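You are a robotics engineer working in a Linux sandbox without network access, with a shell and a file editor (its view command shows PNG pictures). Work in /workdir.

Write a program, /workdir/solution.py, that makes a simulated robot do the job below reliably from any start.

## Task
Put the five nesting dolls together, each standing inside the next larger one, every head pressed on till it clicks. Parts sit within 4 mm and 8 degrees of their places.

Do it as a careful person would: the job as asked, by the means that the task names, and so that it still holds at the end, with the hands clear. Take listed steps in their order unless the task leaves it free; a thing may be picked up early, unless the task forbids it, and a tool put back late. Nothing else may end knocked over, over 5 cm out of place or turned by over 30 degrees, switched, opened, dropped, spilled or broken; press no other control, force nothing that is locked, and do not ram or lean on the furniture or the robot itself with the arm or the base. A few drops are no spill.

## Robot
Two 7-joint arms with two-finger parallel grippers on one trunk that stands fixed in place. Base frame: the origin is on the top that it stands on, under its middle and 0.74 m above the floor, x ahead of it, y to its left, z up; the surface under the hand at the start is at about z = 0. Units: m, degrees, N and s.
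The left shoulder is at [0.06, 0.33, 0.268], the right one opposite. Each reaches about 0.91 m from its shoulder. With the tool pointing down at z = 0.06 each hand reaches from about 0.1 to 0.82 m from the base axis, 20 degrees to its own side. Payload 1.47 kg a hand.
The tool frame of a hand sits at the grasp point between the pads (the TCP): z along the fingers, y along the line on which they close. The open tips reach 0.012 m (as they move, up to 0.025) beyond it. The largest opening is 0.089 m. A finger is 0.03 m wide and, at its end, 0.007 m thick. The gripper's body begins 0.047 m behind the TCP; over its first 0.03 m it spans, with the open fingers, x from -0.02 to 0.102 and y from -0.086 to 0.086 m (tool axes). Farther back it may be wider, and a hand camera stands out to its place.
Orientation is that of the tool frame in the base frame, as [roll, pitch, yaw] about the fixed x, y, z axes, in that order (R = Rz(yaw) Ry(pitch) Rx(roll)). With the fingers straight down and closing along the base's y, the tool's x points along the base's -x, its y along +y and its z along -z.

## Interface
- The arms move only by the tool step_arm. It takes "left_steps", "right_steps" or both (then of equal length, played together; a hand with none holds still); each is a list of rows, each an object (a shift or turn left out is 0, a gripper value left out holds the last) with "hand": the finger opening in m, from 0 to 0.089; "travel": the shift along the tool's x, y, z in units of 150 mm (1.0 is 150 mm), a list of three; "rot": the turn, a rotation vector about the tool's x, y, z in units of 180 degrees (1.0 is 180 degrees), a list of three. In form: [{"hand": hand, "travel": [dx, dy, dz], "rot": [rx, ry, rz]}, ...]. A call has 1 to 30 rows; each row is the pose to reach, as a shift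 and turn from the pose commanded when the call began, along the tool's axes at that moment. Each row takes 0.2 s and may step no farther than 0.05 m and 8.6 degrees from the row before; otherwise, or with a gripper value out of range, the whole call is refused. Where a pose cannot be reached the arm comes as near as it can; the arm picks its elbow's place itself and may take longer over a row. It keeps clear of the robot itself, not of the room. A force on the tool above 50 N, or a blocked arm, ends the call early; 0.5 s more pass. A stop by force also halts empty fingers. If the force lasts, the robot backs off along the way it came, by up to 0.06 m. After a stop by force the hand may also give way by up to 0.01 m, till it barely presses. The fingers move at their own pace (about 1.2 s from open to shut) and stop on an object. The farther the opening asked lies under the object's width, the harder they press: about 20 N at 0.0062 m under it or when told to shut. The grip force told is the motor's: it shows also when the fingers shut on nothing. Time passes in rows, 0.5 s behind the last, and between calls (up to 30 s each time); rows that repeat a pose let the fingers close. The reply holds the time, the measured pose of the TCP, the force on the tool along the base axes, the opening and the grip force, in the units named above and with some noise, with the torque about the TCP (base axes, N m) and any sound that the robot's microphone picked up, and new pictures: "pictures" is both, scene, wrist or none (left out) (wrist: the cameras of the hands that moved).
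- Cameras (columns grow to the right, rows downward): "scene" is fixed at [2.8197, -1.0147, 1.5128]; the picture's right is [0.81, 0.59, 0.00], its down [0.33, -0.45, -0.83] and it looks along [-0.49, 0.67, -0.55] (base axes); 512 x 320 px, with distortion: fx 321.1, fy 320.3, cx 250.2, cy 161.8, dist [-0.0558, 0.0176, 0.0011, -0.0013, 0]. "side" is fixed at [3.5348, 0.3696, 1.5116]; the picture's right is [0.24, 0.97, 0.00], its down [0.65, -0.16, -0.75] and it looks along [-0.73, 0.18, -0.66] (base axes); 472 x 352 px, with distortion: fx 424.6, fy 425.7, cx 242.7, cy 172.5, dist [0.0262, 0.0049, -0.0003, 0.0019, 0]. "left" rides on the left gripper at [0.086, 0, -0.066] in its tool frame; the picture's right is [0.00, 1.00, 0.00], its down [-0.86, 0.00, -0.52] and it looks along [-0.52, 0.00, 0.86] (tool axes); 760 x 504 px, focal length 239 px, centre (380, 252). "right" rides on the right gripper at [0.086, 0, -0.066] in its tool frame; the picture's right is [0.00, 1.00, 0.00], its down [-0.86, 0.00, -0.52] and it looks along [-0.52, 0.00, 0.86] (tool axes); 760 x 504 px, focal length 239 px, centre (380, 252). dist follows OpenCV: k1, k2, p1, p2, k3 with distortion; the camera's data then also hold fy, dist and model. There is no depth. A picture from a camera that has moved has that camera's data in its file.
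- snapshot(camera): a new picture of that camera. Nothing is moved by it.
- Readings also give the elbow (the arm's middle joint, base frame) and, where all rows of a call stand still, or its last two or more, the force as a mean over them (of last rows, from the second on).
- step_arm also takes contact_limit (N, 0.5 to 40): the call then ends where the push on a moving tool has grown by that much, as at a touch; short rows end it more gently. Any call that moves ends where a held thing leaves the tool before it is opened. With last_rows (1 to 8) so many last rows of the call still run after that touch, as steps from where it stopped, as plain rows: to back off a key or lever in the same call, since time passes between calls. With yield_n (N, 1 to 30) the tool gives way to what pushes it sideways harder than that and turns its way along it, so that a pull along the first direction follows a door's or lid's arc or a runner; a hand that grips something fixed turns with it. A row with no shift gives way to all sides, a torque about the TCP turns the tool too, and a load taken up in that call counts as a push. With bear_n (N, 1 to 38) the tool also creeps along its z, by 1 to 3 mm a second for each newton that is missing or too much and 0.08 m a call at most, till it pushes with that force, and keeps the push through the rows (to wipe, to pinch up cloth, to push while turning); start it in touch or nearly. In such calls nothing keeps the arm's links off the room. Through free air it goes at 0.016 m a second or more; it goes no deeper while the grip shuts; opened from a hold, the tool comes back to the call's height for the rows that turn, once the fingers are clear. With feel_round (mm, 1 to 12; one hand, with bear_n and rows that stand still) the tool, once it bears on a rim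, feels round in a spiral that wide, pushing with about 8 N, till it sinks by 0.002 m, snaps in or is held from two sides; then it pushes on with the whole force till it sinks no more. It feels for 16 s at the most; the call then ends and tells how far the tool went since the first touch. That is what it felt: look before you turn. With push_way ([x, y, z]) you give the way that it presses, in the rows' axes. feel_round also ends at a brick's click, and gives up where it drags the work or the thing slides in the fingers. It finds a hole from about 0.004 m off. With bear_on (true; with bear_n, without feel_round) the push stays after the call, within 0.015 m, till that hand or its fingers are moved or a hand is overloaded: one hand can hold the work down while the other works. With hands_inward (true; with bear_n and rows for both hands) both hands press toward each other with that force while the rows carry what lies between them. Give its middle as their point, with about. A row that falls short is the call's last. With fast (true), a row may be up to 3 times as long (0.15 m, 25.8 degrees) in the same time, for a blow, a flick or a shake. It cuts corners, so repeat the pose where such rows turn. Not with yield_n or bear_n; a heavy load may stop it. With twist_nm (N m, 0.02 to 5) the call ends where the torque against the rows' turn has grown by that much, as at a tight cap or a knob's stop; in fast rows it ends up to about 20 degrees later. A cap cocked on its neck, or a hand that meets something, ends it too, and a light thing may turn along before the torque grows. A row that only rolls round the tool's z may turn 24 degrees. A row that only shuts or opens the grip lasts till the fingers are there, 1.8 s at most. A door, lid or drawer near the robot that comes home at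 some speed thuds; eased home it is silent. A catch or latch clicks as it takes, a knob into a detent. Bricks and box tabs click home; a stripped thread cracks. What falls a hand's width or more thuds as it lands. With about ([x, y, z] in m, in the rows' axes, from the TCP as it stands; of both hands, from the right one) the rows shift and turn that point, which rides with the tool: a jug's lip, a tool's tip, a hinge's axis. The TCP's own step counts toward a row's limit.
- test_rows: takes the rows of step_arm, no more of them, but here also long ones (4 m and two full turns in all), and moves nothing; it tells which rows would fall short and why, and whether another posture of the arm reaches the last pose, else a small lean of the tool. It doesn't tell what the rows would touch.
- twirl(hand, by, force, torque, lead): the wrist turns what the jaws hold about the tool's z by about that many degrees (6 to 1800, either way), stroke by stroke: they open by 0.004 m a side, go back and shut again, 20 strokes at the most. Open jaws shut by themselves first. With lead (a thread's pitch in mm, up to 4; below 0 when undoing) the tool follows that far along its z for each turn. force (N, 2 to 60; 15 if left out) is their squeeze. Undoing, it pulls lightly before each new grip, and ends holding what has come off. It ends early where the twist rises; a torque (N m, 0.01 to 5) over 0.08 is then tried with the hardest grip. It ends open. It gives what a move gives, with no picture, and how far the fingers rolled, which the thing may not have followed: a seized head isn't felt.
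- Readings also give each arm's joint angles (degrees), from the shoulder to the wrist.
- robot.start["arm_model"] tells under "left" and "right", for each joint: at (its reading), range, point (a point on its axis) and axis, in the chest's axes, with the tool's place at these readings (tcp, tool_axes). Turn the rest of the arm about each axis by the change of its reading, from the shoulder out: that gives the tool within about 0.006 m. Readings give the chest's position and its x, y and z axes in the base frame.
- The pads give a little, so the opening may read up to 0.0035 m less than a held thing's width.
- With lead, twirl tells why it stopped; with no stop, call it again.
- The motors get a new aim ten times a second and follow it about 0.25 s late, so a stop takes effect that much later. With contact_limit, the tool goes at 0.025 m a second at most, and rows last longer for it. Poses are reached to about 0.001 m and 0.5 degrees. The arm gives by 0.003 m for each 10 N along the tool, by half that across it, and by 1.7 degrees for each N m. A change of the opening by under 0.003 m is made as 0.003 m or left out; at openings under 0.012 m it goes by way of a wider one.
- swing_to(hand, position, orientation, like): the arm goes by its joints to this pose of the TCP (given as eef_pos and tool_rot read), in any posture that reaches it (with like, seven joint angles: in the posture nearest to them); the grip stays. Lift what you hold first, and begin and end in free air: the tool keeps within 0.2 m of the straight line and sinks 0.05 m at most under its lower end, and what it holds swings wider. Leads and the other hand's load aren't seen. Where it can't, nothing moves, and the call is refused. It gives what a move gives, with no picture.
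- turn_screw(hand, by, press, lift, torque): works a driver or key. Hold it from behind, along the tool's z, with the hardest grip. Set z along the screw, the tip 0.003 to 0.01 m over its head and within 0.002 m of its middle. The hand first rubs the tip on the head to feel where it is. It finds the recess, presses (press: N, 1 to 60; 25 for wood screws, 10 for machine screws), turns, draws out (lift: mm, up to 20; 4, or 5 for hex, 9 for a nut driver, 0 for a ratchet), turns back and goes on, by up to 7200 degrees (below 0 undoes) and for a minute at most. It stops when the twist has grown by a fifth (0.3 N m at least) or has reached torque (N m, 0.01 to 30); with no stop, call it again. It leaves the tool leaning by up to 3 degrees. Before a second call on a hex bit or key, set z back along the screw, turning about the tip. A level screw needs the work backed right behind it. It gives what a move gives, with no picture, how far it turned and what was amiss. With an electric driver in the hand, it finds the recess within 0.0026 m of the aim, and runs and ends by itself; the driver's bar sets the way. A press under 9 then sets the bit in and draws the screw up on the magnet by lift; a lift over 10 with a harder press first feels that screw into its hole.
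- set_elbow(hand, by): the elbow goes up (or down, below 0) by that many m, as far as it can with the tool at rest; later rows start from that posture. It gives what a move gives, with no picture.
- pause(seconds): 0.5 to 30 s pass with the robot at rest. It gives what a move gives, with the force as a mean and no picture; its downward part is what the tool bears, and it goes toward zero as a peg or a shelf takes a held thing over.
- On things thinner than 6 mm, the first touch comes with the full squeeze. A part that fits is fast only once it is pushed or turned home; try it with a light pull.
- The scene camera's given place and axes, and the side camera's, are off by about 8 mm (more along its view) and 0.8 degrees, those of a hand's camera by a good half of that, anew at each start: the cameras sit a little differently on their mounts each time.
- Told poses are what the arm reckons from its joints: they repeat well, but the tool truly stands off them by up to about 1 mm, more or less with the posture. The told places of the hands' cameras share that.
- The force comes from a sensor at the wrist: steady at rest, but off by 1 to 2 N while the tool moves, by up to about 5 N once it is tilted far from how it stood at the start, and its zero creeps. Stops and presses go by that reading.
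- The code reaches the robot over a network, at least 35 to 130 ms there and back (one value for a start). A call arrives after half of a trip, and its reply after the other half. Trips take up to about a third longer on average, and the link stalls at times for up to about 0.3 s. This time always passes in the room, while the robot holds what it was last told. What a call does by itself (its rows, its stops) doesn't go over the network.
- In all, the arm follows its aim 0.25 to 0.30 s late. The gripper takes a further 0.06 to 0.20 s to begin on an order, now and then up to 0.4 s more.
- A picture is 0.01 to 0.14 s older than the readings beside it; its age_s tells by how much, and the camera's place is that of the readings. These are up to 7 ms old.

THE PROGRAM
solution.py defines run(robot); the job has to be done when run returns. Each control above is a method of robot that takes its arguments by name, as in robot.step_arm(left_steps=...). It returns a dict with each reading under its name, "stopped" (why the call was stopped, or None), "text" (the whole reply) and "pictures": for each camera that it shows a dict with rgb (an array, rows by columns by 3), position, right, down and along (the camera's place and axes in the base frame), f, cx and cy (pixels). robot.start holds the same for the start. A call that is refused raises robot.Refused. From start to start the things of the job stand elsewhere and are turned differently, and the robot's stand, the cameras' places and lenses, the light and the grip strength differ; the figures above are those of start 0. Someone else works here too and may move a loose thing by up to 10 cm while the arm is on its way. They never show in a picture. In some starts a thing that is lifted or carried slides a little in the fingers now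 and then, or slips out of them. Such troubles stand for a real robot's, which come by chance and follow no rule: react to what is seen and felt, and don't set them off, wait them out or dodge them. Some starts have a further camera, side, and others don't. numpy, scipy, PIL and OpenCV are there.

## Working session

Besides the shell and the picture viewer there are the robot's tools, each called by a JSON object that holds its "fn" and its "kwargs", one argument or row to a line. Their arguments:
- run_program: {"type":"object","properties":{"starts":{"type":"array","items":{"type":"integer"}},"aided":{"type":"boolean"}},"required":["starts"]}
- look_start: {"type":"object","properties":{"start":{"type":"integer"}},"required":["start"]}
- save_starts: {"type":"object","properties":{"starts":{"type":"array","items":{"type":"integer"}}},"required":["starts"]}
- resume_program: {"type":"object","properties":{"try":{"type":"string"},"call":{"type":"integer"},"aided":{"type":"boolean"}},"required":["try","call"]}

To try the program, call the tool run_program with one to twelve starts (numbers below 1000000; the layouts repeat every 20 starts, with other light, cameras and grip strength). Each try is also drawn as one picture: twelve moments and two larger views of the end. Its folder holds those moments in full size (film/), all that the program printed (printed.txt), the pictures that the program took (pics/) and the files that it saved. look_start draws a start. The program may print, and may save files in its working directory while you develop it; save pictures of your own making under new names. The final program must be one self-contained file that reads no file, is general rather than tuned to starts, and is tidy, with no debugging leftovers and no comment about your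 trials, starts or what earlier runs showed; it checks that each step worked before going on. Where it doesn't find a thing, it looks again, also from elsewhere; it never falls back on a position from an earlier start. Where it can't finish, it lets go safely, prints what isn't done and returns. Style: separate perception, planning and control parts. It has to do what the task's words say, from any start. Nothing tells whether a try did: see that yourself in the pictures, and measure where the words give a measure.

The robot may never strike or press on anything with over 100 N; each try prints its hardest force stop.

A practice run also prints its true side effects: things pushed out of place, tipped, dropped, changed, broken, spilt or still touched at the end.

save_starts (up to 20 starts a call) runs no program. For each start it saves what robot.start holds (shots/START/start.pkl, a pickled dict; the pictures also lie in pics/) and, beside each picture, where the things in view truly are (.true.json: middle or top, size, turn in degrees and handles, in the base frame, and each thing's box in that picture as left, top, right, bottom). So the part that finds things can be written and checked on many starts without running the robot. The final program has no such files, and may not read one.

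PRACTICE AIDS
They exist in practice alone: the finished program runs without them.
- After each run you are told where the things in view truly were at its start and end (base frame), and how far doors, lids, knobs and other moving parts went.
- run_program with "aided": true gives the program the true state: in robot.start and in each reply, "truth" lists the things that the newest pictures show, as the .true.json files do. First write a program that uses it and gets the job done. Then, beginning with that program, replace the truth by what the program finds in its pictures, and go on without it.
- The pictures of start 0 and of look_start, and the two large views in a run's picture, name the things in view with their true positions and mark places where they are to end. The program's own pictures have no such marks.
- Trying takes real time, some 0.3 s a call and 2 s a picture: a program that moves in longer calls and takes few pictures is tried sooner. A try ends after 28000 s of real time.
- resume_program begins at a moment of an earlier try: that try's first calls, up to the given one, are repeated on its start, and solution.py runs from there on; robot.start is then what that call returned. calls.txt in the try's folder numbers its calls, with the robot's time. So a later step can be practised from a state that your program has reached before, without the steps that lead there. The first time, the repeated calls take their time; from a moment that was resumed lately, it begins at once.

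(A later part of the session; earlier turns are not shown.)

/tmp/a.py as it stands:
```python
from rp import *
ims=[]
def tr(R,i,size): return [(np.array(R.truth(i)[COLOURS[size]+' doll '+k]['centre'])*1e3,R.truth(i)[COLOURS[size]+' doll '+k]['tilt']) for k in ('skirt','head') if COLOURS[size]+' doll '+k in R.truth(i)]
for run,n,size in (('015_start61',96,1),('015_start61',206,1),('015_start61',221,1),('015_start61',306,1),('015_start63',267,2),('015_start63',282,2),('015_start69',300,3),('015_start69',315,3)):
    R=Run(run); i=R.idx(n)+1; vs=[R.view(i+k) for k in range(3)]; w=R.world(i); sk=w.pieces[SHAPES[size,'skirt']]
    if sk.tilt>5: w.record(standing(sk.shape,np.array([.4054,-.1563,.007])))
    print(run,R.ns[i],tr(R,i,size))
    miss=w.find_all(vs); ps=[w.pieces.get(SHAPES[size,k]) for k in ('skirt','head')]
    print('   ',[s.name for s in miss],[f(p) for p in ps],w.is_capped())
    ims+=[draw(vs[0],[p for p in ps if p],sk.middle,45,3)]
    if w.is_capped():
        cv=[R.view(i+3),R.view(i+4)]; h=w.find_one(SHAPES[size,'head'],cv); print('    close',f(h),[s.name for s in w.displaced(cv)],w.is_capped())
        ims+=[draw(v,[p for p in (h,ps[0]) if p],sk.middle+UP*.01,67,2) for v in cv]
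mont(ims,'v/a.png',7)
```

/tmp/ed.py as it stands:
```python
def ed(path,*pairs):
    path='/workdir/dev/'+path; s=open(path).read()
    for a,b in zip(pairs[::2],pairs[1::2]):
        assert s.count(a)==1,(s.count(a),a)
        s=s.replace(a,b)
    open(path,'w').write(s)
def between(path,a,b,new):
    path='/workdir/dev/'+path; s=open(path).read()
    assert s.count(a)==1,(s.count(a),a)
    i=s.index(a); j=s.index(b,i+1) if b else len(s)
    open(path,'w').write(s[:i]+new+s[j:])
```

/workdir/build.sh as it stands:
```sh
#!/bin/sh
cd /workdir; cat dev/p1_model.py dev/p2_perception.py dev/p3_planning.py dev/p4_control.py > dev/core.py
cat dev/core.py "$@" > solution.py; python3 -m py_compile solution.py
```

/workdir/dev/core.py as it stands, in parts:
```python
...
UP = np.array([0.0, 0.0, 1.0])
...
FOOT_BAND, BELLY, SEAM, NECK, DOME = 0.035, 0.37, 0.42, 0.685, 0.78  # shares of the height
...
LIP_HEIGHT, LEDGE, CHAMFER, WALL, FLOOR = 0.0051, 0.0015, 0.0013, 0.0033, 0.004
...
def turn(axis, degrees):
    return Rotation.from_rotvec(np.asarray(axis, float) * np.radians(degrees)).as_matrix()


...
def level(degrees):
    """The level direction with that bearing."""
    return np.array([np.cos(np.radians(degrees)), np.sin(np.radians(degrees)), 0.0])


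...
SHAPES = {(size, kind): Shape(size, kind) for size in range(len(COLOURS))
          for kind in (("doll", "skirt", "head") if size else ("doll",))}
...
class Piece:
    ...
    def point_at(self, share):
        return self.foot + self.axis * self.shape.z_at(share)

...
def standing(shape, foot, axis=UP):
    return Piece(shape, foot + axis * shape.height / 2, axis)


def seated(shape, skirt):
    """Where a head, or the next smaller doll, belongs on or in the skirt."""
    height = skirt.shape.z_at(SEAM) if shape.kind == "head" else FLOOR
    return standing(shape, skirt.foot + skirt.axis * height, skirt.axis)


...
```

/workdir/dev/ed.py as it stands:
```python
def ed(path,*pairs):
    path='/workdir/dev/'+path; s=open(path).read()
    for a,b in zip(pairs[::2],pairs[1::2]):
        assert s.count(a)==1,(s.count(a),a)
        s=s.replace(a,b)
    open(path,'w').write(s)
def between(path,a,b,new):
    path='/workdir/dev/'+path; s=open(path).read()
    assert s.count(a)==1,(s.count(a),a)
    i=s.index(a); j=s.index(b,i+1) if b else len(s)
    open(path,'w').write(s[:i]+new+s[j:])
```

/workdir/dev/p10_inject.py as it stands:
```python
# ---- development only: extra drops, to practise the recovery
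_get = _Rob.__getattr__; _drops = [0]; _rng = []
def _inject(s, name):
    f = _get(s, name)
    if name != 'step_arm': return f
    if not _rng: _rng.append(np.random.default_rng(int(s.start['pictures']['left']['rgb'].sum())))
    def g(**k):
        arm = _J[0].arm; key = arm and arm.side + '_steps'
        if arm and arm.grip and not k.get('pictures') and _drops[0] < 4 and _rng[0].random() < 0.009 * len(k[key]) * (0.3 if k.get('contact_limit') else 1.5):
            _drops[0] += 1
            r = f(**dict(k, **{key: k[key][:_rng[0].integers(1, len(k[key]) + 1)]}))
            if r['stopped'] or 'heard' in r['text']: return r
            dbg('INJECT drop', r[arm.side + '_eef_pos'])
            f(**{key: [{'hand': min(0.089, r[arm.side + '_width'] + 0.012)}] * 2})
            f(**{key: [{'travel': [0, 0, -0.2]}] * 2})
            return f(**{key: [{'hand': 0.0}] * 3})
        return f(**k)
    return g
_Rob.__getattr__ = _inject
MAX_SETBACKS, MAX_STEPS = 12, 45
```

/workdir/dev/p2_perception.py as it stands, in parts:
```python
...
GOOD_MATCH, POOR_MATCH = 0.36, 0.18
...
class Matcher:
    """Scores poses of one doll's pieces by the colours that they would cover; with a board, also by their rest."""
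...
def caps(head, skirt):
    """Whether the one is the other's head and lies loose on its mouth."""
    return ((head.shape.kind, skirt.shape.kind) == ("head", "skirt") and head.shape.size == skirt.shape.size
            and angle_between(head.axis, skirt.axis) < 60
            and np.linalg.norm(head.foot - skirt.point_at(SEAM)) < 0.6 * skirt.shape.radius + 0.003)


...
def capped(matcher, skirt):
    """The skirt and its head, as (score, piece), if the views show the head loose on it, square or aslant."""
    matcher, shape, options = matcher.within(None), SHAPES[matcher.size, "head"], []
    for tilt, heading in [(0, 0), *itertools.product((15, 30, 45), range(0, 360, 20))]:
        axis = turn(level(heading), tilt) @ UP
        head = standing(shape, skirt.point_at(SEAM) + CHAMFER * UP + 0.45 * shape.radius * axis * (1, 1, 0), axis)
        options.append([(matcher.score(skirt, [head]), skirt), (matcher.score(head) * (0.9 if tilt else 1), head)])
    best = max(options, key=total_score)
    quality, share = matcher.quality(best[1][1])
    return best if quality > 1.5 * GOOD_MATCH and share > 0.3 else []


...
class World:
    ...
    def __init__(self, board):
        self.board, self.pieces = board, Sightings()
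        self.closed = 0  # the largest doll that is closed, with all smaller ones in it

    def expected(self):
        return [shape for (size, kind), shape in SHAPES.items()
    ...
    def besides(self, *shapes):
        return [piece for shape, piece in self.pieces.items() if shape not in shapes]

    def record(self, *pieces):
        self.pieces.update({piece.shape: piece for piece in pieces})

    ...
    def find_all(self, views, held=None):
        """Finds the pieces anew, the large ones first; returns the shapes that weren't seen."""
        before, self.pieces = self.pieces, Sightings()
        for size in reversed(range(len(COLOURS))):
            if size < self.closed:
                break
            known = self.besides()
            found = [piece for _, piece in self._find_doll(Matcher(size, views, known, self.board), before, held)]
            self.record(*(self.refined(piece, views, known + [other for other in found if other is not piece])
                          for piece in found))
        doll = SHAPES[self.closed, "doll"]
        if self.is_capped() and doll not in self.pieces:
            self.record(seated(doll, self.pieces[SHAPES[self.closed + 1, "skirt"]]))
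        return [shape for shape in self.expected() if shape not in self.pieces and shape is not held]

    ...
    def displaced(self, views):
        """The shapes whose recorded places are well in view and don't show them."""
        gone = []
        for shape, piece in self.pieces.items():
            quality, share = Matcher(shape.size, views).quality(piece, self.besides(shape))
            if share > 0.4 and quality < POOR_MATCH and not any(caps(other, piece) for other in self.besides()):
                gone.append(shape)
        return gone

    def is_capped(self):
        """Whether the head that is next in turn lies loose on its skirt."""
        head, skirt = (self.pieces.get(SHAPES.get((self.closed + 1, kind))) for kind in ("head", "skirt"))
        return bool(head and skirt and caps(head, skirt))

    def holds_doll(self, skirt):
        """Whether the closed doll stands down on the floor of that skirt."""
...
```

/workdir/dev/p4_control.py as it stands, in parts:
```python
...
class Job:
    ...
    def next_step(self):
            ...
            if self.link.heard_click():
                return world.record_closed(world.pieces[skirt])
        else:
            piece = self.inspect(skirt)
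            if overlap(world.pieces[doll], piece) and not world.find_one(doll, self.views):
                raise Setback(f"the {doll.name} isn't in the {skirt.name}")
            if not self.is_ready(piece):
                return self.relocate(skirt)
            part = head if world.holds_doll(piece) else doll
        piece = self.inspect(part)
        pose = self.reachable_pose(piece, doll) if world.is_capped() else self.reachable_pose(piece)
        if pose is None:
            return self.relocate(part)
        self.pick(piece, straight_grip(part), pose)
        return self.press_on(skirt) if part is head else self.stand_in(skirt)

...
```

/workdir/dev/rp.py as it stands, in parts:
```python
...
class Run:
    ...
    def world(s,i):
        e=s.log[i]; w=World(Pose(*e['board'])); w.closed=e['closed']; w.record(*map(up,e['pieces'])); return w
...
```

View /workdir/v/a.png

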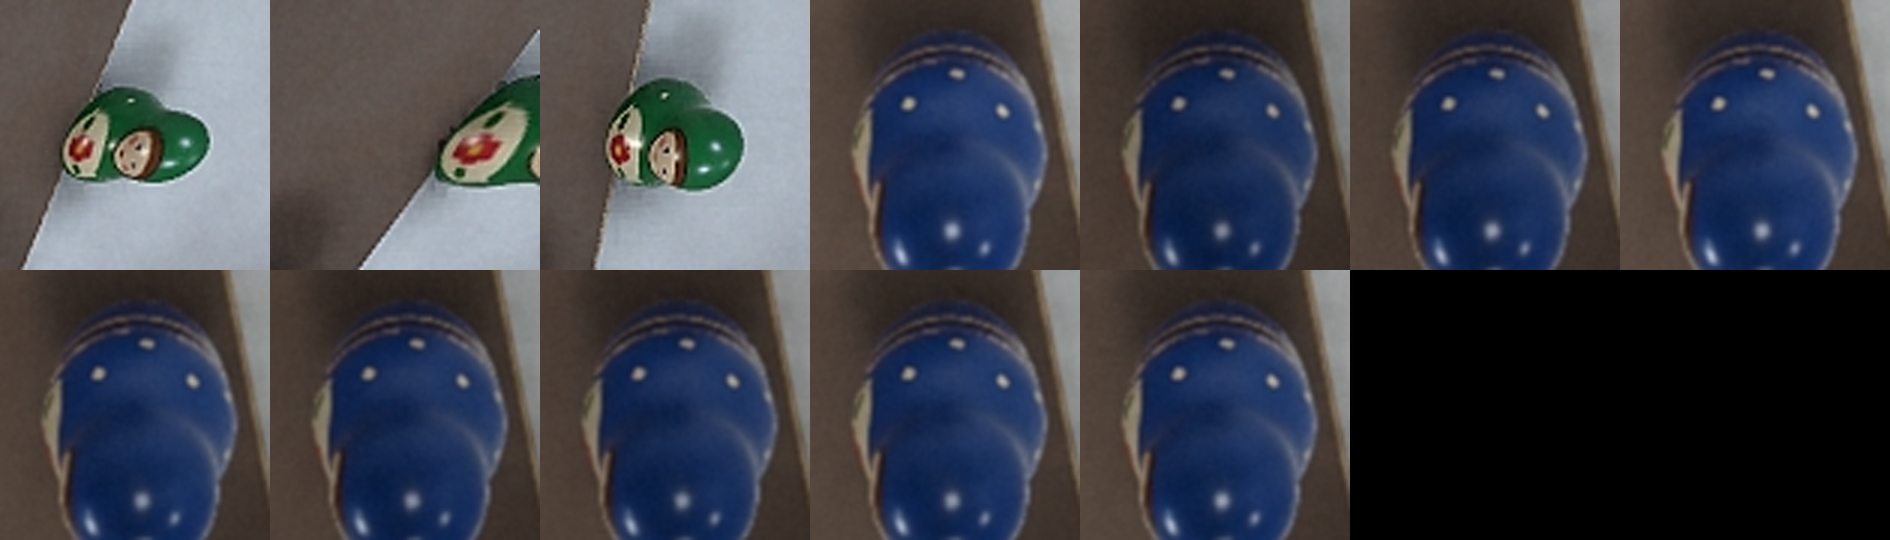

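```bash
cd /workdir && cat > /tmp/e.py <<'EOF'
from ed import *
ed('p2_perception.py','''        doll = SHAPES[self.closed, "doll"]
        if self.is_capped() and doll not in self.pieces:
            self.record(seated(doll, self.pieces[SHAPES[self.closed + 1, "skirt"]]))
''','''            if self.filled == size and self.is_capped():
                self.record(seated(SHAPES[self.closed, "doll"], self.pieces[SHAPES[size, "skirt"]]))
                break
''','''        self.closed = 0  # the largest doll that is closed, with all smaller ones in it
''','''        self.closed = 0  # the largest doll that is closed, with all smaller ones in it
        self.filled = 0  # the largest skirt that was seen with its doll standing in it
''')
ed('p4_control.py','''            part = head if world.holds_doll(piece) else doll
''','''            world.filled = world.closed + world.holds_doll(piece)
            part = head if world.holds_doll(piece) else doll
''')
EOF
./py /tmp/e.py && sed -i 's/w.record(\*map(up,e\[.pieces.\])); return w/w.filled=w.closed+1; w.record(*map(up,e["pieces"])); return w/' dev/rp.py && grep -n "filled" dev/rp.py && ./build.sh dev/p9_debug.py dev/p10_inject.py && ./py /tmp/a.py | head -8
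```

```text
24:        e=s.log[i]; w=World(Pose(*e['board'])); w.closed=e['closed']; w.filled=w.closed+1; w.record(*map(up,e["pieces"])); return w
015_start61 99 [(array([ 406., -156.,   20.]), 0), (array([ 444., -167.,   21.]), 0)]
    [] ['yellow skirt[ 404.9 -156.9   20.2] t0.0', 'yellow head[ 442.8 -168.5   21.6] t0.0'] False
015_start61 209 [(array([ 406., -156.,   20.]), 0), (array([ 411., -142.,   38.]), 47)]
    [] ['yellow skirt[ 405.1 -156.9   19.6] t0.0', 'yellow head[ 409.6 -144.6   41.6] t31.8'] True
    close yellow head[ 411.  -142.2   38.9] t44.9 [] True
015_start61 224 [(array([ 406., -156.,   20.]), 0), (array([ 411., -142.,   38.]), 47)]
    [] ['yellow skirt[ 405.2 -156.4   19.8] t0.0', 'yellow head[ 414.7 -145.6   45.7] t29.9'] True
    close yellow head[ 411.1 -142.2   39.2] t45.8 [] True
```

{"fn": "run_program", "kwargs": {
  "starts": [61,63,69,70,71,72,74,75,76,78],
  "aided": true
}}

```text
start 61: the program ran to its end; ended at 1244 s after 870 calls; force stops 0; side effects: none; picture: runs/016_start61/film.png
truly, at the start (base frame, m): red doll skirt middle [0.478, -0.033, 0.034], turned -18.0 degrees; blue doll skirt middle [0.577, -0.263, 0.029], turned -99.0 degrees; green doll skirt middle [0.289, 0.123, 0.024], turned -47.0 degrees; yellow doll skirt middle [0.406, -0.156, 0.02], turned -158.0 degrees; orange baby doll middle [0.528, -0.103, 0.022], turned -112.0 degrees; yellow doll head middle [0.642, -0.195, 0.018], turned -135.0 degrees; green doll head middle [0.477, -0.202, 0.027], turned -155.0 degrees; blue doll head middle [0.293, -0.047, 0.034], turned -87.0 degrees; red doll head middle [0.133, 0.096, 0.036], turned 53.0 degrees; brown work board middle [0.392, -0.117, 0.004], turned 135.0 degrees
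truly, at the end (base frame, m): red doll skirt middle [0.444, -0.065, 0.036], turned -30.0 degrees; blue doll skirt middle [0.443, -0.066, 0.033], turned -70.0 degrees; green doll skirt middle [0.442, -0.066, 0.032], turned -76.0 degrees; yellow doll skirt middle [0.443, -0.065, 0.032], turned -146.0 degrees; orange baby doll middle [0.442, -0.066, 0.038], turned -94.0 degrees; yellow doll head middle [0.443, -0.065, 0.053], turned -109.0 degrees; green doll head middle [0.442, -0.066, 0.064], turned -138.0 degrees; blue doll head middle [0.443, -0.066, 0.078], turned -123.0 degrees; red doll head middle [0.444, -0.065, 0.095], turned 1.0 degrees; brown work board middle [0.392, -0.117, 0.004], turned 135.0 degrees
Looking again: the yellow doll slipped out of the fingers.
Looking again: the yellow doll slipped out of the fingers.
Looking again: the blue head slipped out of the fingers.
Looking again: the red head slipped out of the fingers.
Looking again: the red head doesn't stay where it was seen.
Looking again: the red head doesn't stay where it was seen.
Looking again: the red head doesn't stay where it was seen.
Looking again: things have moved round the red head.
Looking again: things have moved round the red head.
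Looking again: the red head doesn't stay where it was seen.
Looking again: the red head doesn't stay where it was seen.
Looking again: things have moved round the red head.
All five dolls are nested and every head has clicked on.

start 63: the program ran to its end; ended at 610 s after 447 calls; force stops 0; side effects: none; picture: runs/016_start63/film.png
truly, at the start (base frame, m): red doll skirt middle [0.337, -0.015, 0.036], turned -67.0 degrees; blue doll skirt middle [0.413, -0.168, 0.029], turned -114.0 degrees; green doll skirt middle [0.093, 0.14, 0.017], turned 91.0 degrees; yellow doll skirt middle [0.33, 0.114, 0.016], turned 85.0 degrees; orange baby doll middle [0.38, -0.061, 0.022], turned 130.0 degrees; yellow doll head middle [0.36, -0.129, 0.021], turned 41.0 degrees; green doll head middle [0.505, -0.062, 0.025], turned -49.0 degrees; blue doll head middle [0.242, 0.086, 0.034], turned -90.0 degrees; red doll head middle [0.138, 0.053, 0.043], turned 120.0 degrees; brown work board middle [0.322, -0.046, 0.004], turned 135.0 degrees
truly, at the end (base frame, m): red doll skirt middle [0.273, 0.038, 0.036], turned -75.0 degrees; blue doll skirt middle [0.274, 0.039, 0.033], turned -84.0 degrees; green doll skirt middle [0.275, 0.04, 0.032], turned 90.0 degrees; yellow doll skirt middle [0.275, 0.04, 0.032], turned 78.0 degrees; orange baby doll middle [0.275, 0.039, 0.038], turned 148.0 degrees; yellow doll head middle [0.275, 0.04, 0.053], turned 117.0 degrees; green doll head middle [0.275, 0.04, 0.064], turned -14.0 degrees; blue doll head middle [0.274, 0.039, 0.078], turned -150.0 degrees; red doll head middle [0.273, 0.038, 0.095], turned 120.0 degrees; brown work board middle [0.322, -0.046, 0.004], turned 135.0 degrees
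Looking again: the orange doll slipped out of the fingers.
Looking again: the yellow head slipped out of the fingers.
Looking again: the green head slipped out of the fingers.
All five dolls are nested and every head has clicked on.

start 69: the program ran to its end; ended at 662 s after 468 calls; force stops 0; side effects: none; picture: runs/016_start69/film.png
truly, at the start (base frame, m): red doll skirt middle [0.499, 0.035, 0.036], turned 158.0 degrees; blue doll skirt middle [0.194, -0.067, 0.029], turned 45.0 degrees; green doll skirt middle [0.677, 0.193, 0.017], turned -32.0 degrees; yellow doll skirt middle [0.379, -0.048, 0.02], turned 3.0 degrees; orange baby doll middle [0.343, -0.081, 0.022], turned 97.0 degrees; yellow doll head middle [0.407, -0.13, 0.011], turned 30.0 degrees; green doll head middle [0.203, -0.168, 0.024], turned 145.0 degrees; blue doll head middle [0.431, 0.086, 0.034], turned 62.0 degrees; red doll head middle [0.549, 0.13, 0.043], turned 145.0 degrees; brown work board middle [0.378, 0.032, 0.004], turned 45.0 degrees
truly, at the end (base frame, m): red doll skirt middle [0.5, 0.035, 0.036], turned 158.0 degrees; blue doll skirt middle [0.5, 0.036, 0.033], turned 91.0 degrees; green doll skirt middle [0.502, 0.037, 0.032], turned -46.0 degrees; yellow doll skirt middle [0.502, 0.039, 0.032], turned 18.0 degrees; orange baby doll middle [0.503, 0.04, 0.038], turned 96.0 degrees; yellow doll head middle [0.502, 0.039, 0.053], turned 75.0 degrees; green doll head middle [0.502, 0.037, 0.064], turned -151.0 degrees; blue doll head middle [0.501, 0.036, 0.078], turned 62.0 degrees; red doll head middle [0.5, 0.035, 0.095], turned 136.0 degrees; brown work board middle [0.378, 0.032, 0.004], turned 45.0 degrees
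Looking again: the orange doll slipped out of the fingers.
Looking again: the orange doll slipped out of the fingers.
Looking again: the yellow doll slipped out of the fingers.
Looking again: the green doll slipped out of the fingers.
All five dolls are nested and every head has clicked on.

start 70: the program ran to its end; ended at 519 s after 354 calls; force stops 0; side effects: none; picture: runs/016_start70/film.png
truly, at the start (base frame, m): red doll skirt middle [0.352, 0.004, 0.036], turned 27.0 degrees; blue doll skirt middle [0.226, -0.088, 0.029], turned 106.0 degrees; green doll skirt middle [0.575, 0.245, 0.017], turned 168.0 degrees; yellow doll skirt middle [0.339, -0.136, 0.02], turned 107.0 degrees; orange baby doll middle [0.37, -0.098, 0.022], turned -63.0 degrees; yellow doll head middle [0.485, -0.028, 0.019], turned -127.0 degrees; green doll head middle [0.294, -0.057, 0.027], turned 134.0 degrees; blue doll head middle [0.429, 0.115, 0.034], turned 65.0 degrees; red doll head middle [0.667, 0.085, 0.036], turned -153.0 degrees; brown work board middle [0.378, 0.032, 0.004], turned 45.0 degrees
truly, at the end (base frame, m): red doll skirt middle [0.352, 0.004, 0.036], turned 28.0 degrees; blue doll skirt middle [0.353, 0.005, 0.033], turned 142.0 degrees; green doll skirt middle [0.354, 0.005, 0.032], turned 142.0 degrees; yellow doll skirt middle [0.354, 0.006, 0.032], turned 126.0 degrees; orange baby doll middle [0.354, 0.007, 0.038], turned -56.0 degrees; yellow doll head middle [0.354, 0.006, 0.053], turned -129.0 degrees; green doll head middle [0.354, 0.005, 0.064], turned 168.0 degrees; blue doll head middle [0.353, 0.005, 0.078], turned 59.0 degrees; red doll head middle [0.352, 0.004, 0.095], turned 178.0 degrees; brown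 work board middle [0.378, 0.032, 0.004], turned 45.0 degrees
Looking again: the green doll slipped out of the fingers.
Looking again: the blue head slipped out of the fingers.
Looking again: the blue doll slipped out of the fingers.
All five dolls are nested and every head has clicked on.

start 71: the program ran to its end; ended at 615 s after 441 calls; force stops 0; side effects: none; picture: runs/016_start71/film.png
truly, at the start (base frame, m): red doll skirt middle [0.499, -0.024, 0.033], turned 65.0 degrees; blue doll skirt middle [0.301, -0.018, 0.029], turned -130.0 degrees; green doll skirt middle [0.577, 0.181, 0.024], turned -150.0 degrees; yellow doll skirt middle [0.386, -0.102, 0.02], turned 120.0 degrees; orange baby doll middle [0.443, 0.029, 0.022], turned -173.0 degrees; yellow doll head middle [0.395, -0.033, 0.021], turned -142.0 degrees; green doll head middle [0.289, -0.189, 0.027], turned 165.0 degrees; blue doll head middle [0.421, 0.145, 0.034], turned 55.0 degrees; red doll head middle [0.616, 0.067, 0.039], turned -101.0 degrees; brown work board middle [0.378, 0.032, 0.004], turned 45.0 degrees
truly, at the end (base frame, m): red doll skirt middle [0.461, 0.01, 0.036], turned 65.0 degrees; blue doll skirt middle [0.461, 0.01, 0.033], turned -115.0 degrees; green doll skirt middle [0.462, 0.01, 0.032], turned -175.0 degrees; yellow doll skirt middle [0.462, 0.01, 0.032], turned 141.0 degrees; orange baby doll middle [0.462, 0.012, 0.038], turned -175.0 degrees; yellow doll head middle [0.462, 0.01, 0.053], turned -118.0 degrees; green doll head middle [0.462, 0.01, 0.064], turned -175.0 degrees; blue doll head middle [0.461, 0.01, 0.078], turned 39.0 degrees; red doll head middle [0.461, 0.011, 0.095], turned -119.0 degrees;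 brown work board middle [0.378, 0.032, 0.004], turned 45.0 degrees
Looking again: the green doll slipped out of the fingers.
Looking again: the green doll slipped out of the fingers.
Looking again: the blue doll slipped out of the fingers.
Looking again: the red head slipped out of the fingers.
All five dolls are nested and every head has clicked on.

start 72: the program ran to its end; ended at 611 s after 438 calls; force stops 0; side effects: none; picture: runs/016_start72/film.png
truly, at the start (base frame, m): red doll skirt middle [0.263, 0.006, 0.036], turned -20.0 degrees; blue doll skirt middle [0.354, -0.074, 0.029], turned -23.0 degrees; green doll skirt middle [0.136, 0.207, 0.021], turned 111.0 degrees; yellow doll skirt middle [0.206, 0.109, 0.02], turned 128.0 degrees; orange baby doll middle [0.269, 0.146, 0.022], turned -113.0 degrees; yellow doll head middle [0.47, -0.041, 0.021], turned -32.0 degrees; green doll head middle [0.551, -0.114, 0.023], turned -85.0 degrees; blue doll head middle [0.328, 0.078, 0.034], turned -129.0 degrees; red doll head middle [0.209, 0.25, 0.039], turned -138.0 degrees; brown work board middle [0.286, -0.011, 0.004], turned 135.0 degrees
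truly, at the end (base frame, m): red doll skirt middle [0.263, 0.006, 0.036], turned -20.0 degrees; blue doll skirt middle [0.263, 0.007, 0.033], turned -13.0 degrees; green doll skirt middle [0.263, 0.007, 0.032], turned -148.0 degrees; yellow doll skirt middle [0.264, 0.006, 0.032], turned 98.0 degrees; orange baby doll middle [0.263, 0.007, 0.038], turned -123.0 degrees; yellow doll head middle [0.264, 0.006, 0.053], turned -19.0 degrees; green doll head middle [0.263, 0.007, 0.064], turned -50.0 degrees; blue doll head middle [0.263, 0.007, 0.078], turned -134.0 degrees; red doll head middle [0.263, 0.006, 0.095], turned -150.0 degrees; brown work board middle [0.286, -0.011, 0.004], turned 135.0 degrees
Looking again: the orange doll slipped out of the fingers.
Looking again: the yellow head slipped out of the fingers.
Looking again: the yellow doll slipped out of the fingers.
Looking again: the green head slipped out of the fingers.
All five dolls are nested and every head has clicked on.

start 74: the program ran to its end; ended at 472 s after 346 calls; force stops 0; side effects: none; picture: runs/016_start74/film.png
truly, at the start (base frame, m): red doll skirt middle [0.323, -0.056, 0.036], turned -142.0 degrees; blue doll skirt middle [0.458, -0.012, 0.027], turned 160.0 degrees; green doll skirt middle [0.283, 0.159, 0.022], turned 146.0 degrees; yellow doll skirt middle [0.487, -0.078, 0.02], turned 171.0 degrees; orange baby doll middle [0.258, -0.005, 0.022], turned 54.0 degrees; yellow doll head middle [0.596, -0.211, 0.018], turned 129.0 degrees; green doll head middle [0.534, -0.187, 0.027], turned 160.0 degrees; blue doll head middle [0.47, -0.153, 0.034], turned 38.0 degrees; red doll head middle [0.247, 0.069, 0.043], turned -32.0 degrees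; brown work board middle [0.357, -0.081, 0.004], turned 135.0 degrees
truly, at the end (base frame, m): red doll skirt middle [0.324, -0.056, 0.036], turned -142.0 degrees; blue doll skirt middle [0.323, -0.055, 0.033], turned 164.0 degrees; green doll skirt middle [0.322, -0.055, 0.032], turned 135.0 degrees; yellow doll skirt middle [0.322, -0.055, 0.032], turned -172.0 degrees; orange baby doll middle [0.322, -0.055, 0.038], turned 35.0 degrees; yellow doll head middle [0.322, -0.055, 0.053], turned 170.0 degrees; green doll head middle [0.322, -0.055, 0.064], turned -169.0 degrees; blue doll head middle [0.323, -0.055, 0.078], turned 55.0 degrees; red doll head middle [0.324, -0.056, 0.095], turned -48.0 degrees; brown work board middle [0.357, -0.081, 0.004], turned 135.0 degrees
All five dolls are nested and every head has clicked on.

start 75: the program ran to its end; ended at 796 s after 544 calls; force stops 0; side effects: none; picture: runs/016_start75/film.png
truly, at the start (base frame, m): red doll skirt middle [0.4, -0.091, 0.036], turned 42.0 degrees; blue doll skirt middle [0.308, -0.069, 0.029], turned 171.0 degrees; green doll skirt middle [0.484, 0.246, 0.024], turned 161.0 degrees; yellow doll skirt middle [0.17, -0.129, 0.016], turned 36.0 degrees; orange baby doll middle [0.415, 0.012, 0.022], turned -87.0 degrees; yellow doll head middle [0.417, 0.092, 0.021], turned 11.0 degrees; green doll head middle [0.318, -0.194, 0.026], turned 64.0 degrees; blue doll head middle [0.465, 0.149, 0.034], turned -92.0 degrees; red doll head middle [0.657, 0.168, 0.036], turned -104.0 degrees; brown work board middle [0.378, 0.032, 0.004], turned 45.0 degrees
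truly, at the end (base frame, m): red doll skirt middle [0.377, -0.073, 0.036], turned 41.0 degrees; blue doll skirt middle [0.377, -0.074, 0.033], turned -178.0 degrees; green doll skirt middle [0.378, -0.073, 0.032], turned 132.0 degrees; yellow doll skirt middle [0.378, -0.073, 0.032], turned 83.0 degrees; orange baby doll middle [0.378, -0.073, 0.038], turned -89.0 degrees; yellow doll head middle [0.378, -0.073, 0.053], turned -6.0 degrees; green doll head middle [0.378, -0.073, 0.064], turned 83.0 degrees; blue doll head middle [0.377, -0.074, 0.078], turned 180.0 degrees; red doll head middle [0.377, -0.073, 0.095], turned -134.0 degrees; brown work board middle [0.378, 0.032, 0.004], turned 45.0 degrees
Looking again: the yellow head slipped out of the fingers.
Looking again: the green head slipped out of the fingers.
Looking again: the blue head slipped out of the fingers.
Looking again: the red skirt slipped out of the fingers.
All five dolls are nested and every head has clicked on.

start 76: the program ran to its end; ended at 614 s after 446 calls; force stops 0; side effects: none; picture: runs/016_start76/film.png
truly, at the start (base frame, m): red doll skirt middle [0.206, -0.083, 0.036], turned 141.0 degrees; blue doll skirt middle [0.453, -0.357, 0.027], turned 27.0 degrees; green doll skirt middle [0.175, 0.051, 0.024], turned 155.0 degrees; yellow doll skirt middle [0.327, -0.209, 0.02], turned 142.0 degrees; orange baby doll middle [0.37, -0.12, 0.022], turned -5.0 degrees; yellow doll head middle [0.39, -0.238, 0.021], turned 41.0 degrees; green doll head middle [0.47, -0.243, 0.027], turned -27.0 degrees; blue doll head middle [0.274, 0.006, 0.034], turned 28.0 degrees; red doll head middle [0.11, -0.011, 0.043], turned -119.0 degrees; brown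 work board middle [0.286, -0.152, 0.004], turned 135.0 degrees
truly, at the end (base frame, m): red doll skirt middle [0.206, -0.082, 0.036], turned 140.0 degrees; blue doll skirt middle [0.206, -0.083, 0.033], turned 103.0 degrees; green doll skirt middle [0.206, -0.083, 0.032], turned 138.0 degrees; yellow doll skirt middle [0.206, -0.083, 0.032], turned 171.0 degrees; orange baby doll middle [0.206, -0.083, 0.038], turned 20.0 degrees; yellow doll head middle [0.206, -0.083, 0.053], turned 85.0 degrees; green doll head middle [0.206, -0.083, 0.064], turned 15.0 degrees; blue doll head middle [0.206, -0.083, 0.078], turned 25.0 degrees; red doll head middle [0.206, -0.082, 0.095], turned -43.0 degrees; brown work board middle [0.286, -0.152, 0.004], turned 135.0 degrees
Looking again: the yellow doll slipped out of the fingers.
Looking again: the blue head slipped out of the fingers.
Looking again: the red head slipped out of the fingers.
All five dolls are nested and every head has clicked on.

start 78: the program ran to its end; ended at 805 s after 552 calls; force stops 0; side effects: none; picture: runs/016_start78/film.png
truly, at the start (base frame, m): red doll skirt middle [0.393, -0.095, 0.036], turned 78.0 degrees; blue doll skirt middle [0.566, -0.313, 0.027], turned 39.0 degrees; green doll skirt middle [0.321, 0.106, 0.024], turned 144.0 degrees; yellow doll skirt middle [0.496, -0.243, 0.02], turned -90.0 degrees; orange baby doll middle [0.444, 0.005, 0.015], turned -124.0 degrees; yellow doll head middle [0.451, -0.188, 0.021], turned -65.0 degrees; green doll head middle [0.494, -0.078, 0.027], turned -133.0 degrees; blue doll head middle [0.32, 0.01, 0.034], turned -27.0 degrees; red doll head middle [0.209, -0.018, 0.043], turned 120.0 degrees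; brown work board middle [0.392, -0.117, 0.004], turned 135.0 degrees
truly, at the end (base frame, m): red doll skirt middle [0.394, -0.095, 0.036], turned 77.0 degrees; blue doll skirt middle [0.393, -0.094, 0.033], turned 75.0 degrees; green doll skirt middle [0.393, -0.095, 0.032], turned 113.0 degrees; yellow doll skirt middle [0.393, -0.093, 0.032], turned -81.0 degrees; orange baby doll middle [0.391, -0.093, 0.038], turned -143.0 degrees; yellow doll head middle [0.393, -0.093, 0.053], turned -51.0 degrees; green doll head middle [0.393, -0.095, 0.064], turned 89.0 degrees; blue doll head middle [0.393, -0.094, 0.078], turned -57.0 degrees; red doll head middle [0.394, -0.095, 0.095], turned 90.0 degrees; brown work board middle [0.392, -0.117, 0.004], turned 135.0 degrees
Looking again: the yellow doll slipped out of the fingers.
Looking again: the green head slipped out of the fingers.
Looking again: the green head slipped out of the fingers.
Looking again: the green head slipped out of the fingers.
All five dolls are nested and every head has clicked on.
```

```bash
cd /workdir; cat dev/t9.py; ./py dev/t9.py 016; grep -n "red head slipped" runs/016_start61/log.txt; ./lg 016_start61 395 520 | cut -c1-170
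```

```text
from rp import *
import re
rows=[]
for d in sorted(glob.glob('/workdir/runs/'+sys.argv[1]+'*')):
    R=Run(os.path.basename(d)); cur=None
    for l in open(d+'/log.txt'):
        m=re.match(r'#(\d+) stand_in (\w+)',l)
        if m: cur=m[2]; continue
        m=re.match(r'#(\d+) release',l)
        if m and cur:
            i=R.idx(int(m[1])); e=R.log[i]; ax=Rotation.from_euler('xyz',e['r'][e['h']+'_tool_rot'],degrees=True).as_matrix()
            k=COLOURS.index(cur); inner='orange baby doll' if k==1 else COLOURS[k-1]+' doll skirt'; outer=cur+' doll skirt'
            def off(i):
                t=R.truth(i)
                return (np.subtract(t[inner]['centre'],t[outer]['centre'])@ax*1e3)[:2] if inner in t and outer in t else np.full(2,np.nan)
            print(os.path.basename(d),cur,off(i),off(i+1),off(i+2),off(len(R.log)-1), 'rot',e['r'][e['h']+'_tool_rot'])
            rows.append(np.r_[off(i),off(i+2),off(len(R.log)-1)]); cur=None
        if l.startswith('!!'): cur=None
print(np.nanmean(rows,0),np.nanstd(rows,0))
016_start61 yellow [ 0. -0.] [-0.9 -0.5] [-0.9 -0.5] [-1.4  0.4] rot [-180.0, 0.0, 30.0]
016_start61 blue [-0.9 -0.3] [-1.  -0.3] [-1.  -0.3] [-1.  -0.3] rot [-179.9, -0.1, 15.0]
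016_start61 red [0.5 1.4] [-0.5  0.9] [-0.5  0.9] [-1.4  0.4] rot [-180.0, -0.1, 29.8]
016_start63 yellow [ 0.8 -0.5] [-1.4 -0.3] [-1.4 -0.3] [-0.9  0.5] rot [179.9, 0.1, 59.7]
016_start63 green [-0.8  1.2] [0. 0.] [0. 0.] [0. 0.] rot [-179.9, 0.1, 75.1]
016_start63 blue [0.7 0.5] [ 1.4 -0.4] [ 1.4 -0.4] [ 1.4 -0.4] rot [180.0, 0.2, 30.1]
016_start63 red [0.1 0. ] [0.5 0.9] [0.5 0.9] [1.4 0.4] rot [180.0, -0.1, 60.2]
016_start69 yellow [-0.1 -0. ] [-0. -0.] [-0. -0.] [-0.  -1.4] rot [-180.0, 0.1, -45.1]
016_start69 blue [0.  0.3] [ 1.5 -1.7] [ 1.5 -1.7] [-0.4 -2.2] rot [179.6, 0.0, -74.8]
016_start69 red [-0.5 -0.8] [ 0.4 -1.4] [ 0.4 -1.4] [-0.5 -0.9] rot [179.9, 0.0, -29.9]
016_start70 yellow [0.1 0. ] [0. 0.] [0. 0.] [-0.9 -0.5] rot [180.0, -0.1, -59.8]
016_start70 green [-0.3 -1. ] [0. 0.] [0. 0.] [-0.3 -1. ] rot [-179.9, 0.1, -15.0]
016_start71 yellow [-0.9 -0.4] [-0.9 -0.5] [-0.9 -0.5] [-1.7 -1. ] rot [179.8, 0.1, -59.9]
016_start71 green [-1.   0.3] [0. 0.] [0. 0.] [0. 0.] rot [179.9, 0.1, -15.3]
016_start72 green [-1.2 -0.4] [-0.9  0.5] [-0.9  0.5] [-0.4  1.4] rot [-179.9, -0.2, 60.1]
016_start72 blue [-0.6 -0.9] [0.7 0.7] [0.7 0.7] [-0.  0.] rot [-179.8, -0.1, 44.7]
016_start72 red [-0.2  0.2] [ 0.9 -0.5] [ 0.9 -0.5] [ 0.9 -0.5] rot [179.8, 0.2, 59.7]
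016_start74 yellow [-0.2  0.1] [-0.  0.] [-0.  0.] [-0.  0.] rot [179.8, 0.3, 30.0]
016_start74 green [-0.  -0.1] [0. 0.] [0. 0.] [0. 0.] rot [-179.9, 0.0, 60.1]
016_start74 blue [-1.4 -0.2] [0. 0.] [0. 0.] [-0.7 -0.7] rot [-179.8, 0.0, 45.3]
016_start74 red [0. 0.] [ 0.7 -0.7] [ 0.7 -0.7] [ 0.  -1.4] rot [180.0, 0.0, 45.0]
016_start75 yellow [0.2 0.1] [0. 0.] [0. 0.] [0. 0.] rot [179.8, -0.4, -75.3]
016_start75 green [ 0.1 -0.1] [0. 0.] [0. 0.] [0. 0.] rot [-179.9, -0.2, -14.7]
016_start75 blue [ 0.5 -0.9] [ 0.5 -0.9] [ 0.5 -0.9] [-0.4 -1.4] rot [180.0, 0.0, -60.1]
016_start75 red [0.2 0.4] [-0. -0.] [-0. -0.] [0.7 0.7] rot [179.6, -0.2, -45.0]
016_start76 yellow [0.1 0.1] [0. 0.] [0. 0.] [0. 0.] rot [179.9, -0.1, 30.1]
016_start76 green [-0.1  0. ] [-1.   0.3] [-1.   0.3] [0. 0.] rot [180.0, 0.1, 74.9]
016_start76 blue [ 0.1 -0.1] [-0.  0.] [-0.  0.] [-0.  0.] rot [-179.9, -0.1, 0.1]
016_start76 red [-1.7 -0.5] [0. 0.] [0. 0.] [-0.8  0.5] rot [-179.9, 0.4, 59.7]
016_start78 yellow [ 0.1 -0.1] [ 0.3 -1. ] [ 0.3 -1. ] [-1.9 -0.5] rot [-179.8, -0.1, 14.6]
016_start78 blue [ 0.1 -1. ] [-1.  0.] [-1.  0.] [-0.  1.] rot [180.0, -0.1, -0.1]
016_start78 red [-1.  -0.3] [ 0.5 -0.9] [ 0.5 -0.9] [-0.4 -1.4] rot [179.8, 0.1, 30.0]
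[-0.2 -0.1 -0.  -0.2 -0.3 -0.3] [0.6 0.5 0.7 0.6 0.7 0.8]
195:!! Looking again: the red head slipped out of the fingers.
#401 stand_in red skirt
#405 check_load -> grip(p0 foot[-0.1 0.1 87.7]) blue doll[443.2 -65. 121.7] t0.2 (err[-0.9 -1. 0.3] T0)
#405 check_skirt -> red skirt[443.5 -65.9 35.6] t0.0 (err[-0.5 -0.9 -0.4] T0)
#407 check_load -> grip(p0 foot[-0.1 0.1 87.6]) blue doll[443.6 -66.1 115.5] t0.2 (err[-1.5 -1.1 0.1] T0)
#407 check_skirt -> red skirt[443.5 -65.7 35.6] t0.0 (err[-0.5 -0.7 -0.4] T0)
#410 release
#412 use right
#412 inspect red skirt
#418 find_one -> red skirt[443.9 -65.9 35.8] t0.0 (err[-0.1 -0.9 -0.2] T0)
#418 find_one -> blue doll[444. -67.4 58.1] t2.8 (err[-0.5 -0.6 -0.3] T0)
#420 inspect red head
#426 find_one -> red head[133.3 94.8 36.5] t0.0 (err[0.3 -1.2 0.5] T0)
#427 pick red head[133.3 94.8 36.5] t0.0 (err[0.3 -1.2 0.5] T0) grip(p0 foot[0. 0. 56.3]) <[133.3 94.8 57.1] h75 l0>
#434 press_on red skirt
INJECT drop [0.4267, -0.0566, 0.171]
!! Looking again: the red head slipped out of the fingers.
#440 recover
#445 survey
#454 find_all -> missing []#0 board <[392.7 -116.3 7. ] h135 l0>
 red head[433.3 -59.1 95.2] t16.7 (err[3.3 -2.1 -8.8] T25)
#454 use right
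#454 inspect red head
#460 find_one -> red head[424.9 -54.8 96.1] t24.0 (err[-5.1 2.2 -7.9] T25)
 displaced [blue doll]#1
#460 find_one -> None
#460 survey
#469 find_all -> missing []#0 board <[392.8 -116.5 7. ] h135 l0>
 red head[433.5 -59.5 95. ] t16.2 (err[3.5 -2.5 -9. ] T25)
#475 find_one -> red head[428.7 -51.4 94.6] t26.7 (err[-1.3 5.6 -9.4] T25)
 displaced [blue doll]#1
#475 find_one -> None
#475 survey
#484 find_all -> missing []#0 board <[392.7 -116.4 7. ] h135 l0>
 red head[433.4 -59.6 95. ] t16.5 (err[3.4 -2.6 -9. ] T25)
#490 find_one -> red head[428.9 -51. 94. ] t27.4 (err[-1.1 6. -10. ] T25)
 displaced [blue doll]#1
#490 find_one -> None
#490 survey
#499 find_all -> missing []#0 board <[392.8 -116.6 7. ] h135 l0>
 red head[433.3 -59.3 95.3] t17.1 (err[3.3 -2.3 -8.7] T25)
!! Looking again: the red head doesn't stay where it was seen.
#499 recover
#503 survey
#512 find_all -> missing []#0 board <[392.6 -116.4 7. ] h135 l0>
 red head[433.4 -59.3 94.8] t17.3 (err[3.4 -2.3 -9.2] T25)
#512 use right
#512 inspect red head
#518 find_one -> red head[428.6 -50.3 92.8] t28.7 (err[-1.4 6.7 -11.2] T25)
 displaced [blue doll]#1
#518 find_one -> None
#518 survey
```

```bash
cd /workdir && cat > /tmp/e.py <<'EOF'
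from ed import *
ed('p2_perception.py','''    for tilt, heading in [(0, 0), *itertools.product((15, 30, 45), range(0, 360, 20))]:
        axis = turn(level(heading), tilt) @ UP
        head = standing(shape, skirt.point_at(SEAM) + CHAMFER * UP + 0.45 * shape.radius * axis * (1, 1, 0), axis)
''','''    for tilt, heading, lift in [(0, 0, 0), *itertools.product((12, 24, 36, 48), range(0, 360, 20), (0, 0.15, 0.3))]:
        axis = turn(level(heading), tilt) @ UP
        head = standing(shape, skirt.point_at(SEAM) + CHAMFER * UP + shape.radius * np.r_[0.3 * axis[:2], lift], axis)
''','''        gone = []
        for shape, piece in self.pieces.items():
            quality, share = Matcher(shape.size, views).quality(piece, self.besides(shape))
            if share > 0.4 and quality < POOR_MATCH and not any(caps(other, piece) for other in self.besides()):
''','''        gone, covered = [], (SHAPES[self.closed, "doll"], SHAPES[self.closed + 1, "skirt"]) if self.is_capped() else ()
        for shape, piece in self.pieces.items():
            quality, share = Matcher(shape.size, views).quality(piece, self.besides(shape))
            if share > 0.4 and quality < POOR_MATCH and shape not in covered:
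''')
EOF
./py /tmp/e.py && ./build.sh dev/p9_debug.py dev/p10_inject.py && sed -i "s/(('015_start61',96,1),/(('016_start61',445,4),('016_start61',460,4),('015_start61',96,1),/" /tmp/a.py && ./py /tmp/a.py; ./lg 016_start61 590 900 | cut -c1-190 | grep -v -e find_all -e survey -e displaced -e None -e "^ red head" -e "use right"
```

```text
016_start61 448 [(array([444., -65.,  36.]), 0), (array([430., -57., 104.]), 25)]
    [] ['red skirt[444.  -66.1  35.8] t0.0', 'red head[428.7 -57.9 104. ] t23.5'] True
    close red head[428.2 -57.9 104.6] t24.2 [] True
016_start61 463 [(array([444., -65.,  36.]), 0), (array([430., -57., 104.]), 25)]
    [] ['red skirt[444.  -66.   35.8] t0.0', 'red head[428.8 -57.9 104.2] t23.6'] True
    close red head[428.2 -58.2 105.1] t23.8 [] True
015_start61 99 [(array([ 406., -156.,   20.]), 0), (array([ 444., -167.,   21.]), 0)]
    [] ['yellow skirt[ 404.9 -156.9   20.2] t0.0', 'yellow head[ 442.8 -168.5   21.6] t0.0'] False
015_start61 209 [(array([ 406., -156.,   20.]), 0), (array([ 411., -142.,   38.]), 47)]
    [] ['yellow skirt[ 405.1 -156.9   19.6] t0.0', 'yellow head[ 411.1 -142.3   39.4] t49.2'] True
    close yellow head[ 410.9 -142.4   39.3] t45.5 [] True
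015_start61 224 [(array([ 406., -156.,   20.]), 0), (array([ 411., -142.,   38.]), 47)]
    [] ['yellow skirt[ 405.2 -156.4   19.8] t0.0', 'yellow head[ 414.8 -143.5   43.4] t40.3'] True
    close yellow head[ 411.1 -142.2   39. ] t46.9 [] True
015_start61 309 [(array([ 406., -156.,   20.]), 0), (array([384., -76.,  21.]), 0)]
    [] ['yellow skirt[ 404.8 -156.8   20.4] t0.0', 'yellow head[382.9 -77.2  21.6] t0.0'] False
015_start63 270 [(array([ 93., 140.,  17.]), 0), (array([ 93., 140.,  50.]), 0)]
    [] ['green skirt[ 92.9 140.2  17.1] t0.0', 'green head[ 92.9 140.4  49.6] t1.4'] True
    close green head[ 93.7 140.   50.4] t1.1 [] True
015_start63 285 [(array([ 93., 140.,  17.]), 0), (array([ 93., 140.,  50.]), 0)]
    [] ['green skirt[ 93.2 140.1  17.1] t0.0', 'green head[ 93.6 140.4  50.4] t0.8'] True
    close green head[ 93.4 139.7  50.4] t0.4 [] True
015_start69 303 [(array([194., -67.,  29.]), 0), (array([195., -67.,  75.]), 0)]
    [] ['blue skirt[192.9 -67.8  30. ] t0.0', 'blue head[193.9 -67.9  76. ] t1.4'] True
    close blue head[193.8 -67.7  75.6] t2.7 [] True
015_start69 318 [(array([194., -67.,  29.]), 0), (array([195., -67.,  75.]), 0)]
    [] ['blue skirt[192.  -68.   28.5] t0.0', 'blue head[194.2 -68.1  75.5] t3.4'] True
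    close blue head[193.4 -67.9  76. ] t2.0 [] True
#591 find_one -> red head[423.5 -54.5 94.2] t28.1 (err[-6.5 2.5 -9.8] T25)
#606 find_one -> red head[424.4 -54.5 95.8] t24.4 (err[-5.6 2.5 -8.2] T25)
!! Looking again: the red head doesn't stay where it was seen.
#615 recover
#628 inspect red head
#634 find_one -> red head[424.6 -54.7 95.9] t24.4 (err[-5.4 2.3 -8.1] T25)
#649 find_one -> red head[433.1 -59.9 96.2] t16.0 (err[3.1 -2.9 -7.8] T25)
#650 pick red head[433.1 -59.9 96.2] t16.0 (err[3.1 -2.9 -7.8] T25) grip(p0 foot[0. 0. 56.3]) <[428. -57.4 116.1] h49 l16>
!! Looking again: things have moved round the red head.
#655 recover
#669 inspect red head
#675 find_one -> red head[432. -58.4 95.8] t17.3 (err[2. -1.4 -8.2] T25)
#676 pick red head[432. -58.4 95.8] t17.3 (err[2. -1.4 -8.2] T25) grip(p0 foot[0. 0. 56.3]) <[426.7 -55.3 115.5] h45 l17>
!! Looking again: things have moved round the red head.
#681 recover
#695 inspect red head
#701 find_one -> red head[428.8 -51.3 94.7] t27.2 (err[-1.2 5.7 -9.3] T25)
#716 find_one -> red head[425.3 -55.2 97.5] t21.5 (err[-4.7 1.8 -6.5] T25)
#731 find_one -> red head[424.2 -54.7 94.9] t27.6 (err[-5.8 2.3 -9.1] T25)
!! Looking again: the red head doesn't stay where it was seen.
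#740 recover
#753 inspect red head
#759 find_one -> red head[426.6 -55.5 99.7] t21.7 (err[-3.4 1.5 -4.3] T25)
#774 find_one -> red head[424. -54.6 94.8] t27.4 (err[-6. 2.4 -9.2] T25)
#789 find_one -> red head[428.8 -50.7 94. ] t24.5 (err[-1.2 6.3 -10. ] T25)
!! Looking again: the red head doesn't stay where it was seen.
#798 recover
#811 inspect red head
#817 find_one -> red head[432.6 -59.1 96. ] t16.5 (err[2.6 -2.1 -8. ] T25)
#818 pick red head[432.6 -59.1 96. ] t16.5 (err[2.6 -2.1 -8. ] T25) grip(p0 foot[0. 0. 56.3]) <[427.5 -56.3 115.8] h46 l17>
!! Looking again: things have moved round the red head.
#823 recover
#837 inspect red head
#843 find_one -> red head[435.5 -56.9 97.2] t15.5 (err[5.5 0.1 -6.8] T25)
#844 pick red head[435.5 -56.9 97.2] t15.5 (err[5.5 0.1 -6.8] T25) grip(p0 foot[0. 0. 56.3]) <[432.2 -52.5 117.1] h52 l16>
#851 press_on red skirt
#855 check_load -> grip(p0 foot[0.6 0.1 55.9]) red head[443.6 -66.5 152.2] t0.2 (err[2.6 1.5 -1.8] T7)
#855 check_skirt -> red skirt[443.3 -65.8 35.8] t0.0 (err[-0.7 -0.8 -0.2] T0)
#857 check_load -> grip(p0 foot[0.6 0.1 55.7]) red head[443.6 -65.7 104.6] t0.5 (err[2.6 1.3 -1.4] T8)
#857 check_skirt -> red skirt[443.8 -65.8 35.8] t0.0 (err[-0.2 -0.8 -0.2] T0)
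#859 t1231.6 [0.4452, -0.0646, 0.1135] F [-0.3, 0.1, 1.8] w 0.0428 27.5 stopped in row 20 (right hand): the force on the tool changed by as much as was asked; the ['heard: snap'] [34, 8, 0, 
#859 release
#861 inspect red doll
#867 find_one -> red doll[442.9 -66. 68.7] t0.0 (err[-1.1 -1. -0.5] T0)
!! All five dolls are nested and every head has clicked on.
real 1792 cpu 145 pictures 212
```

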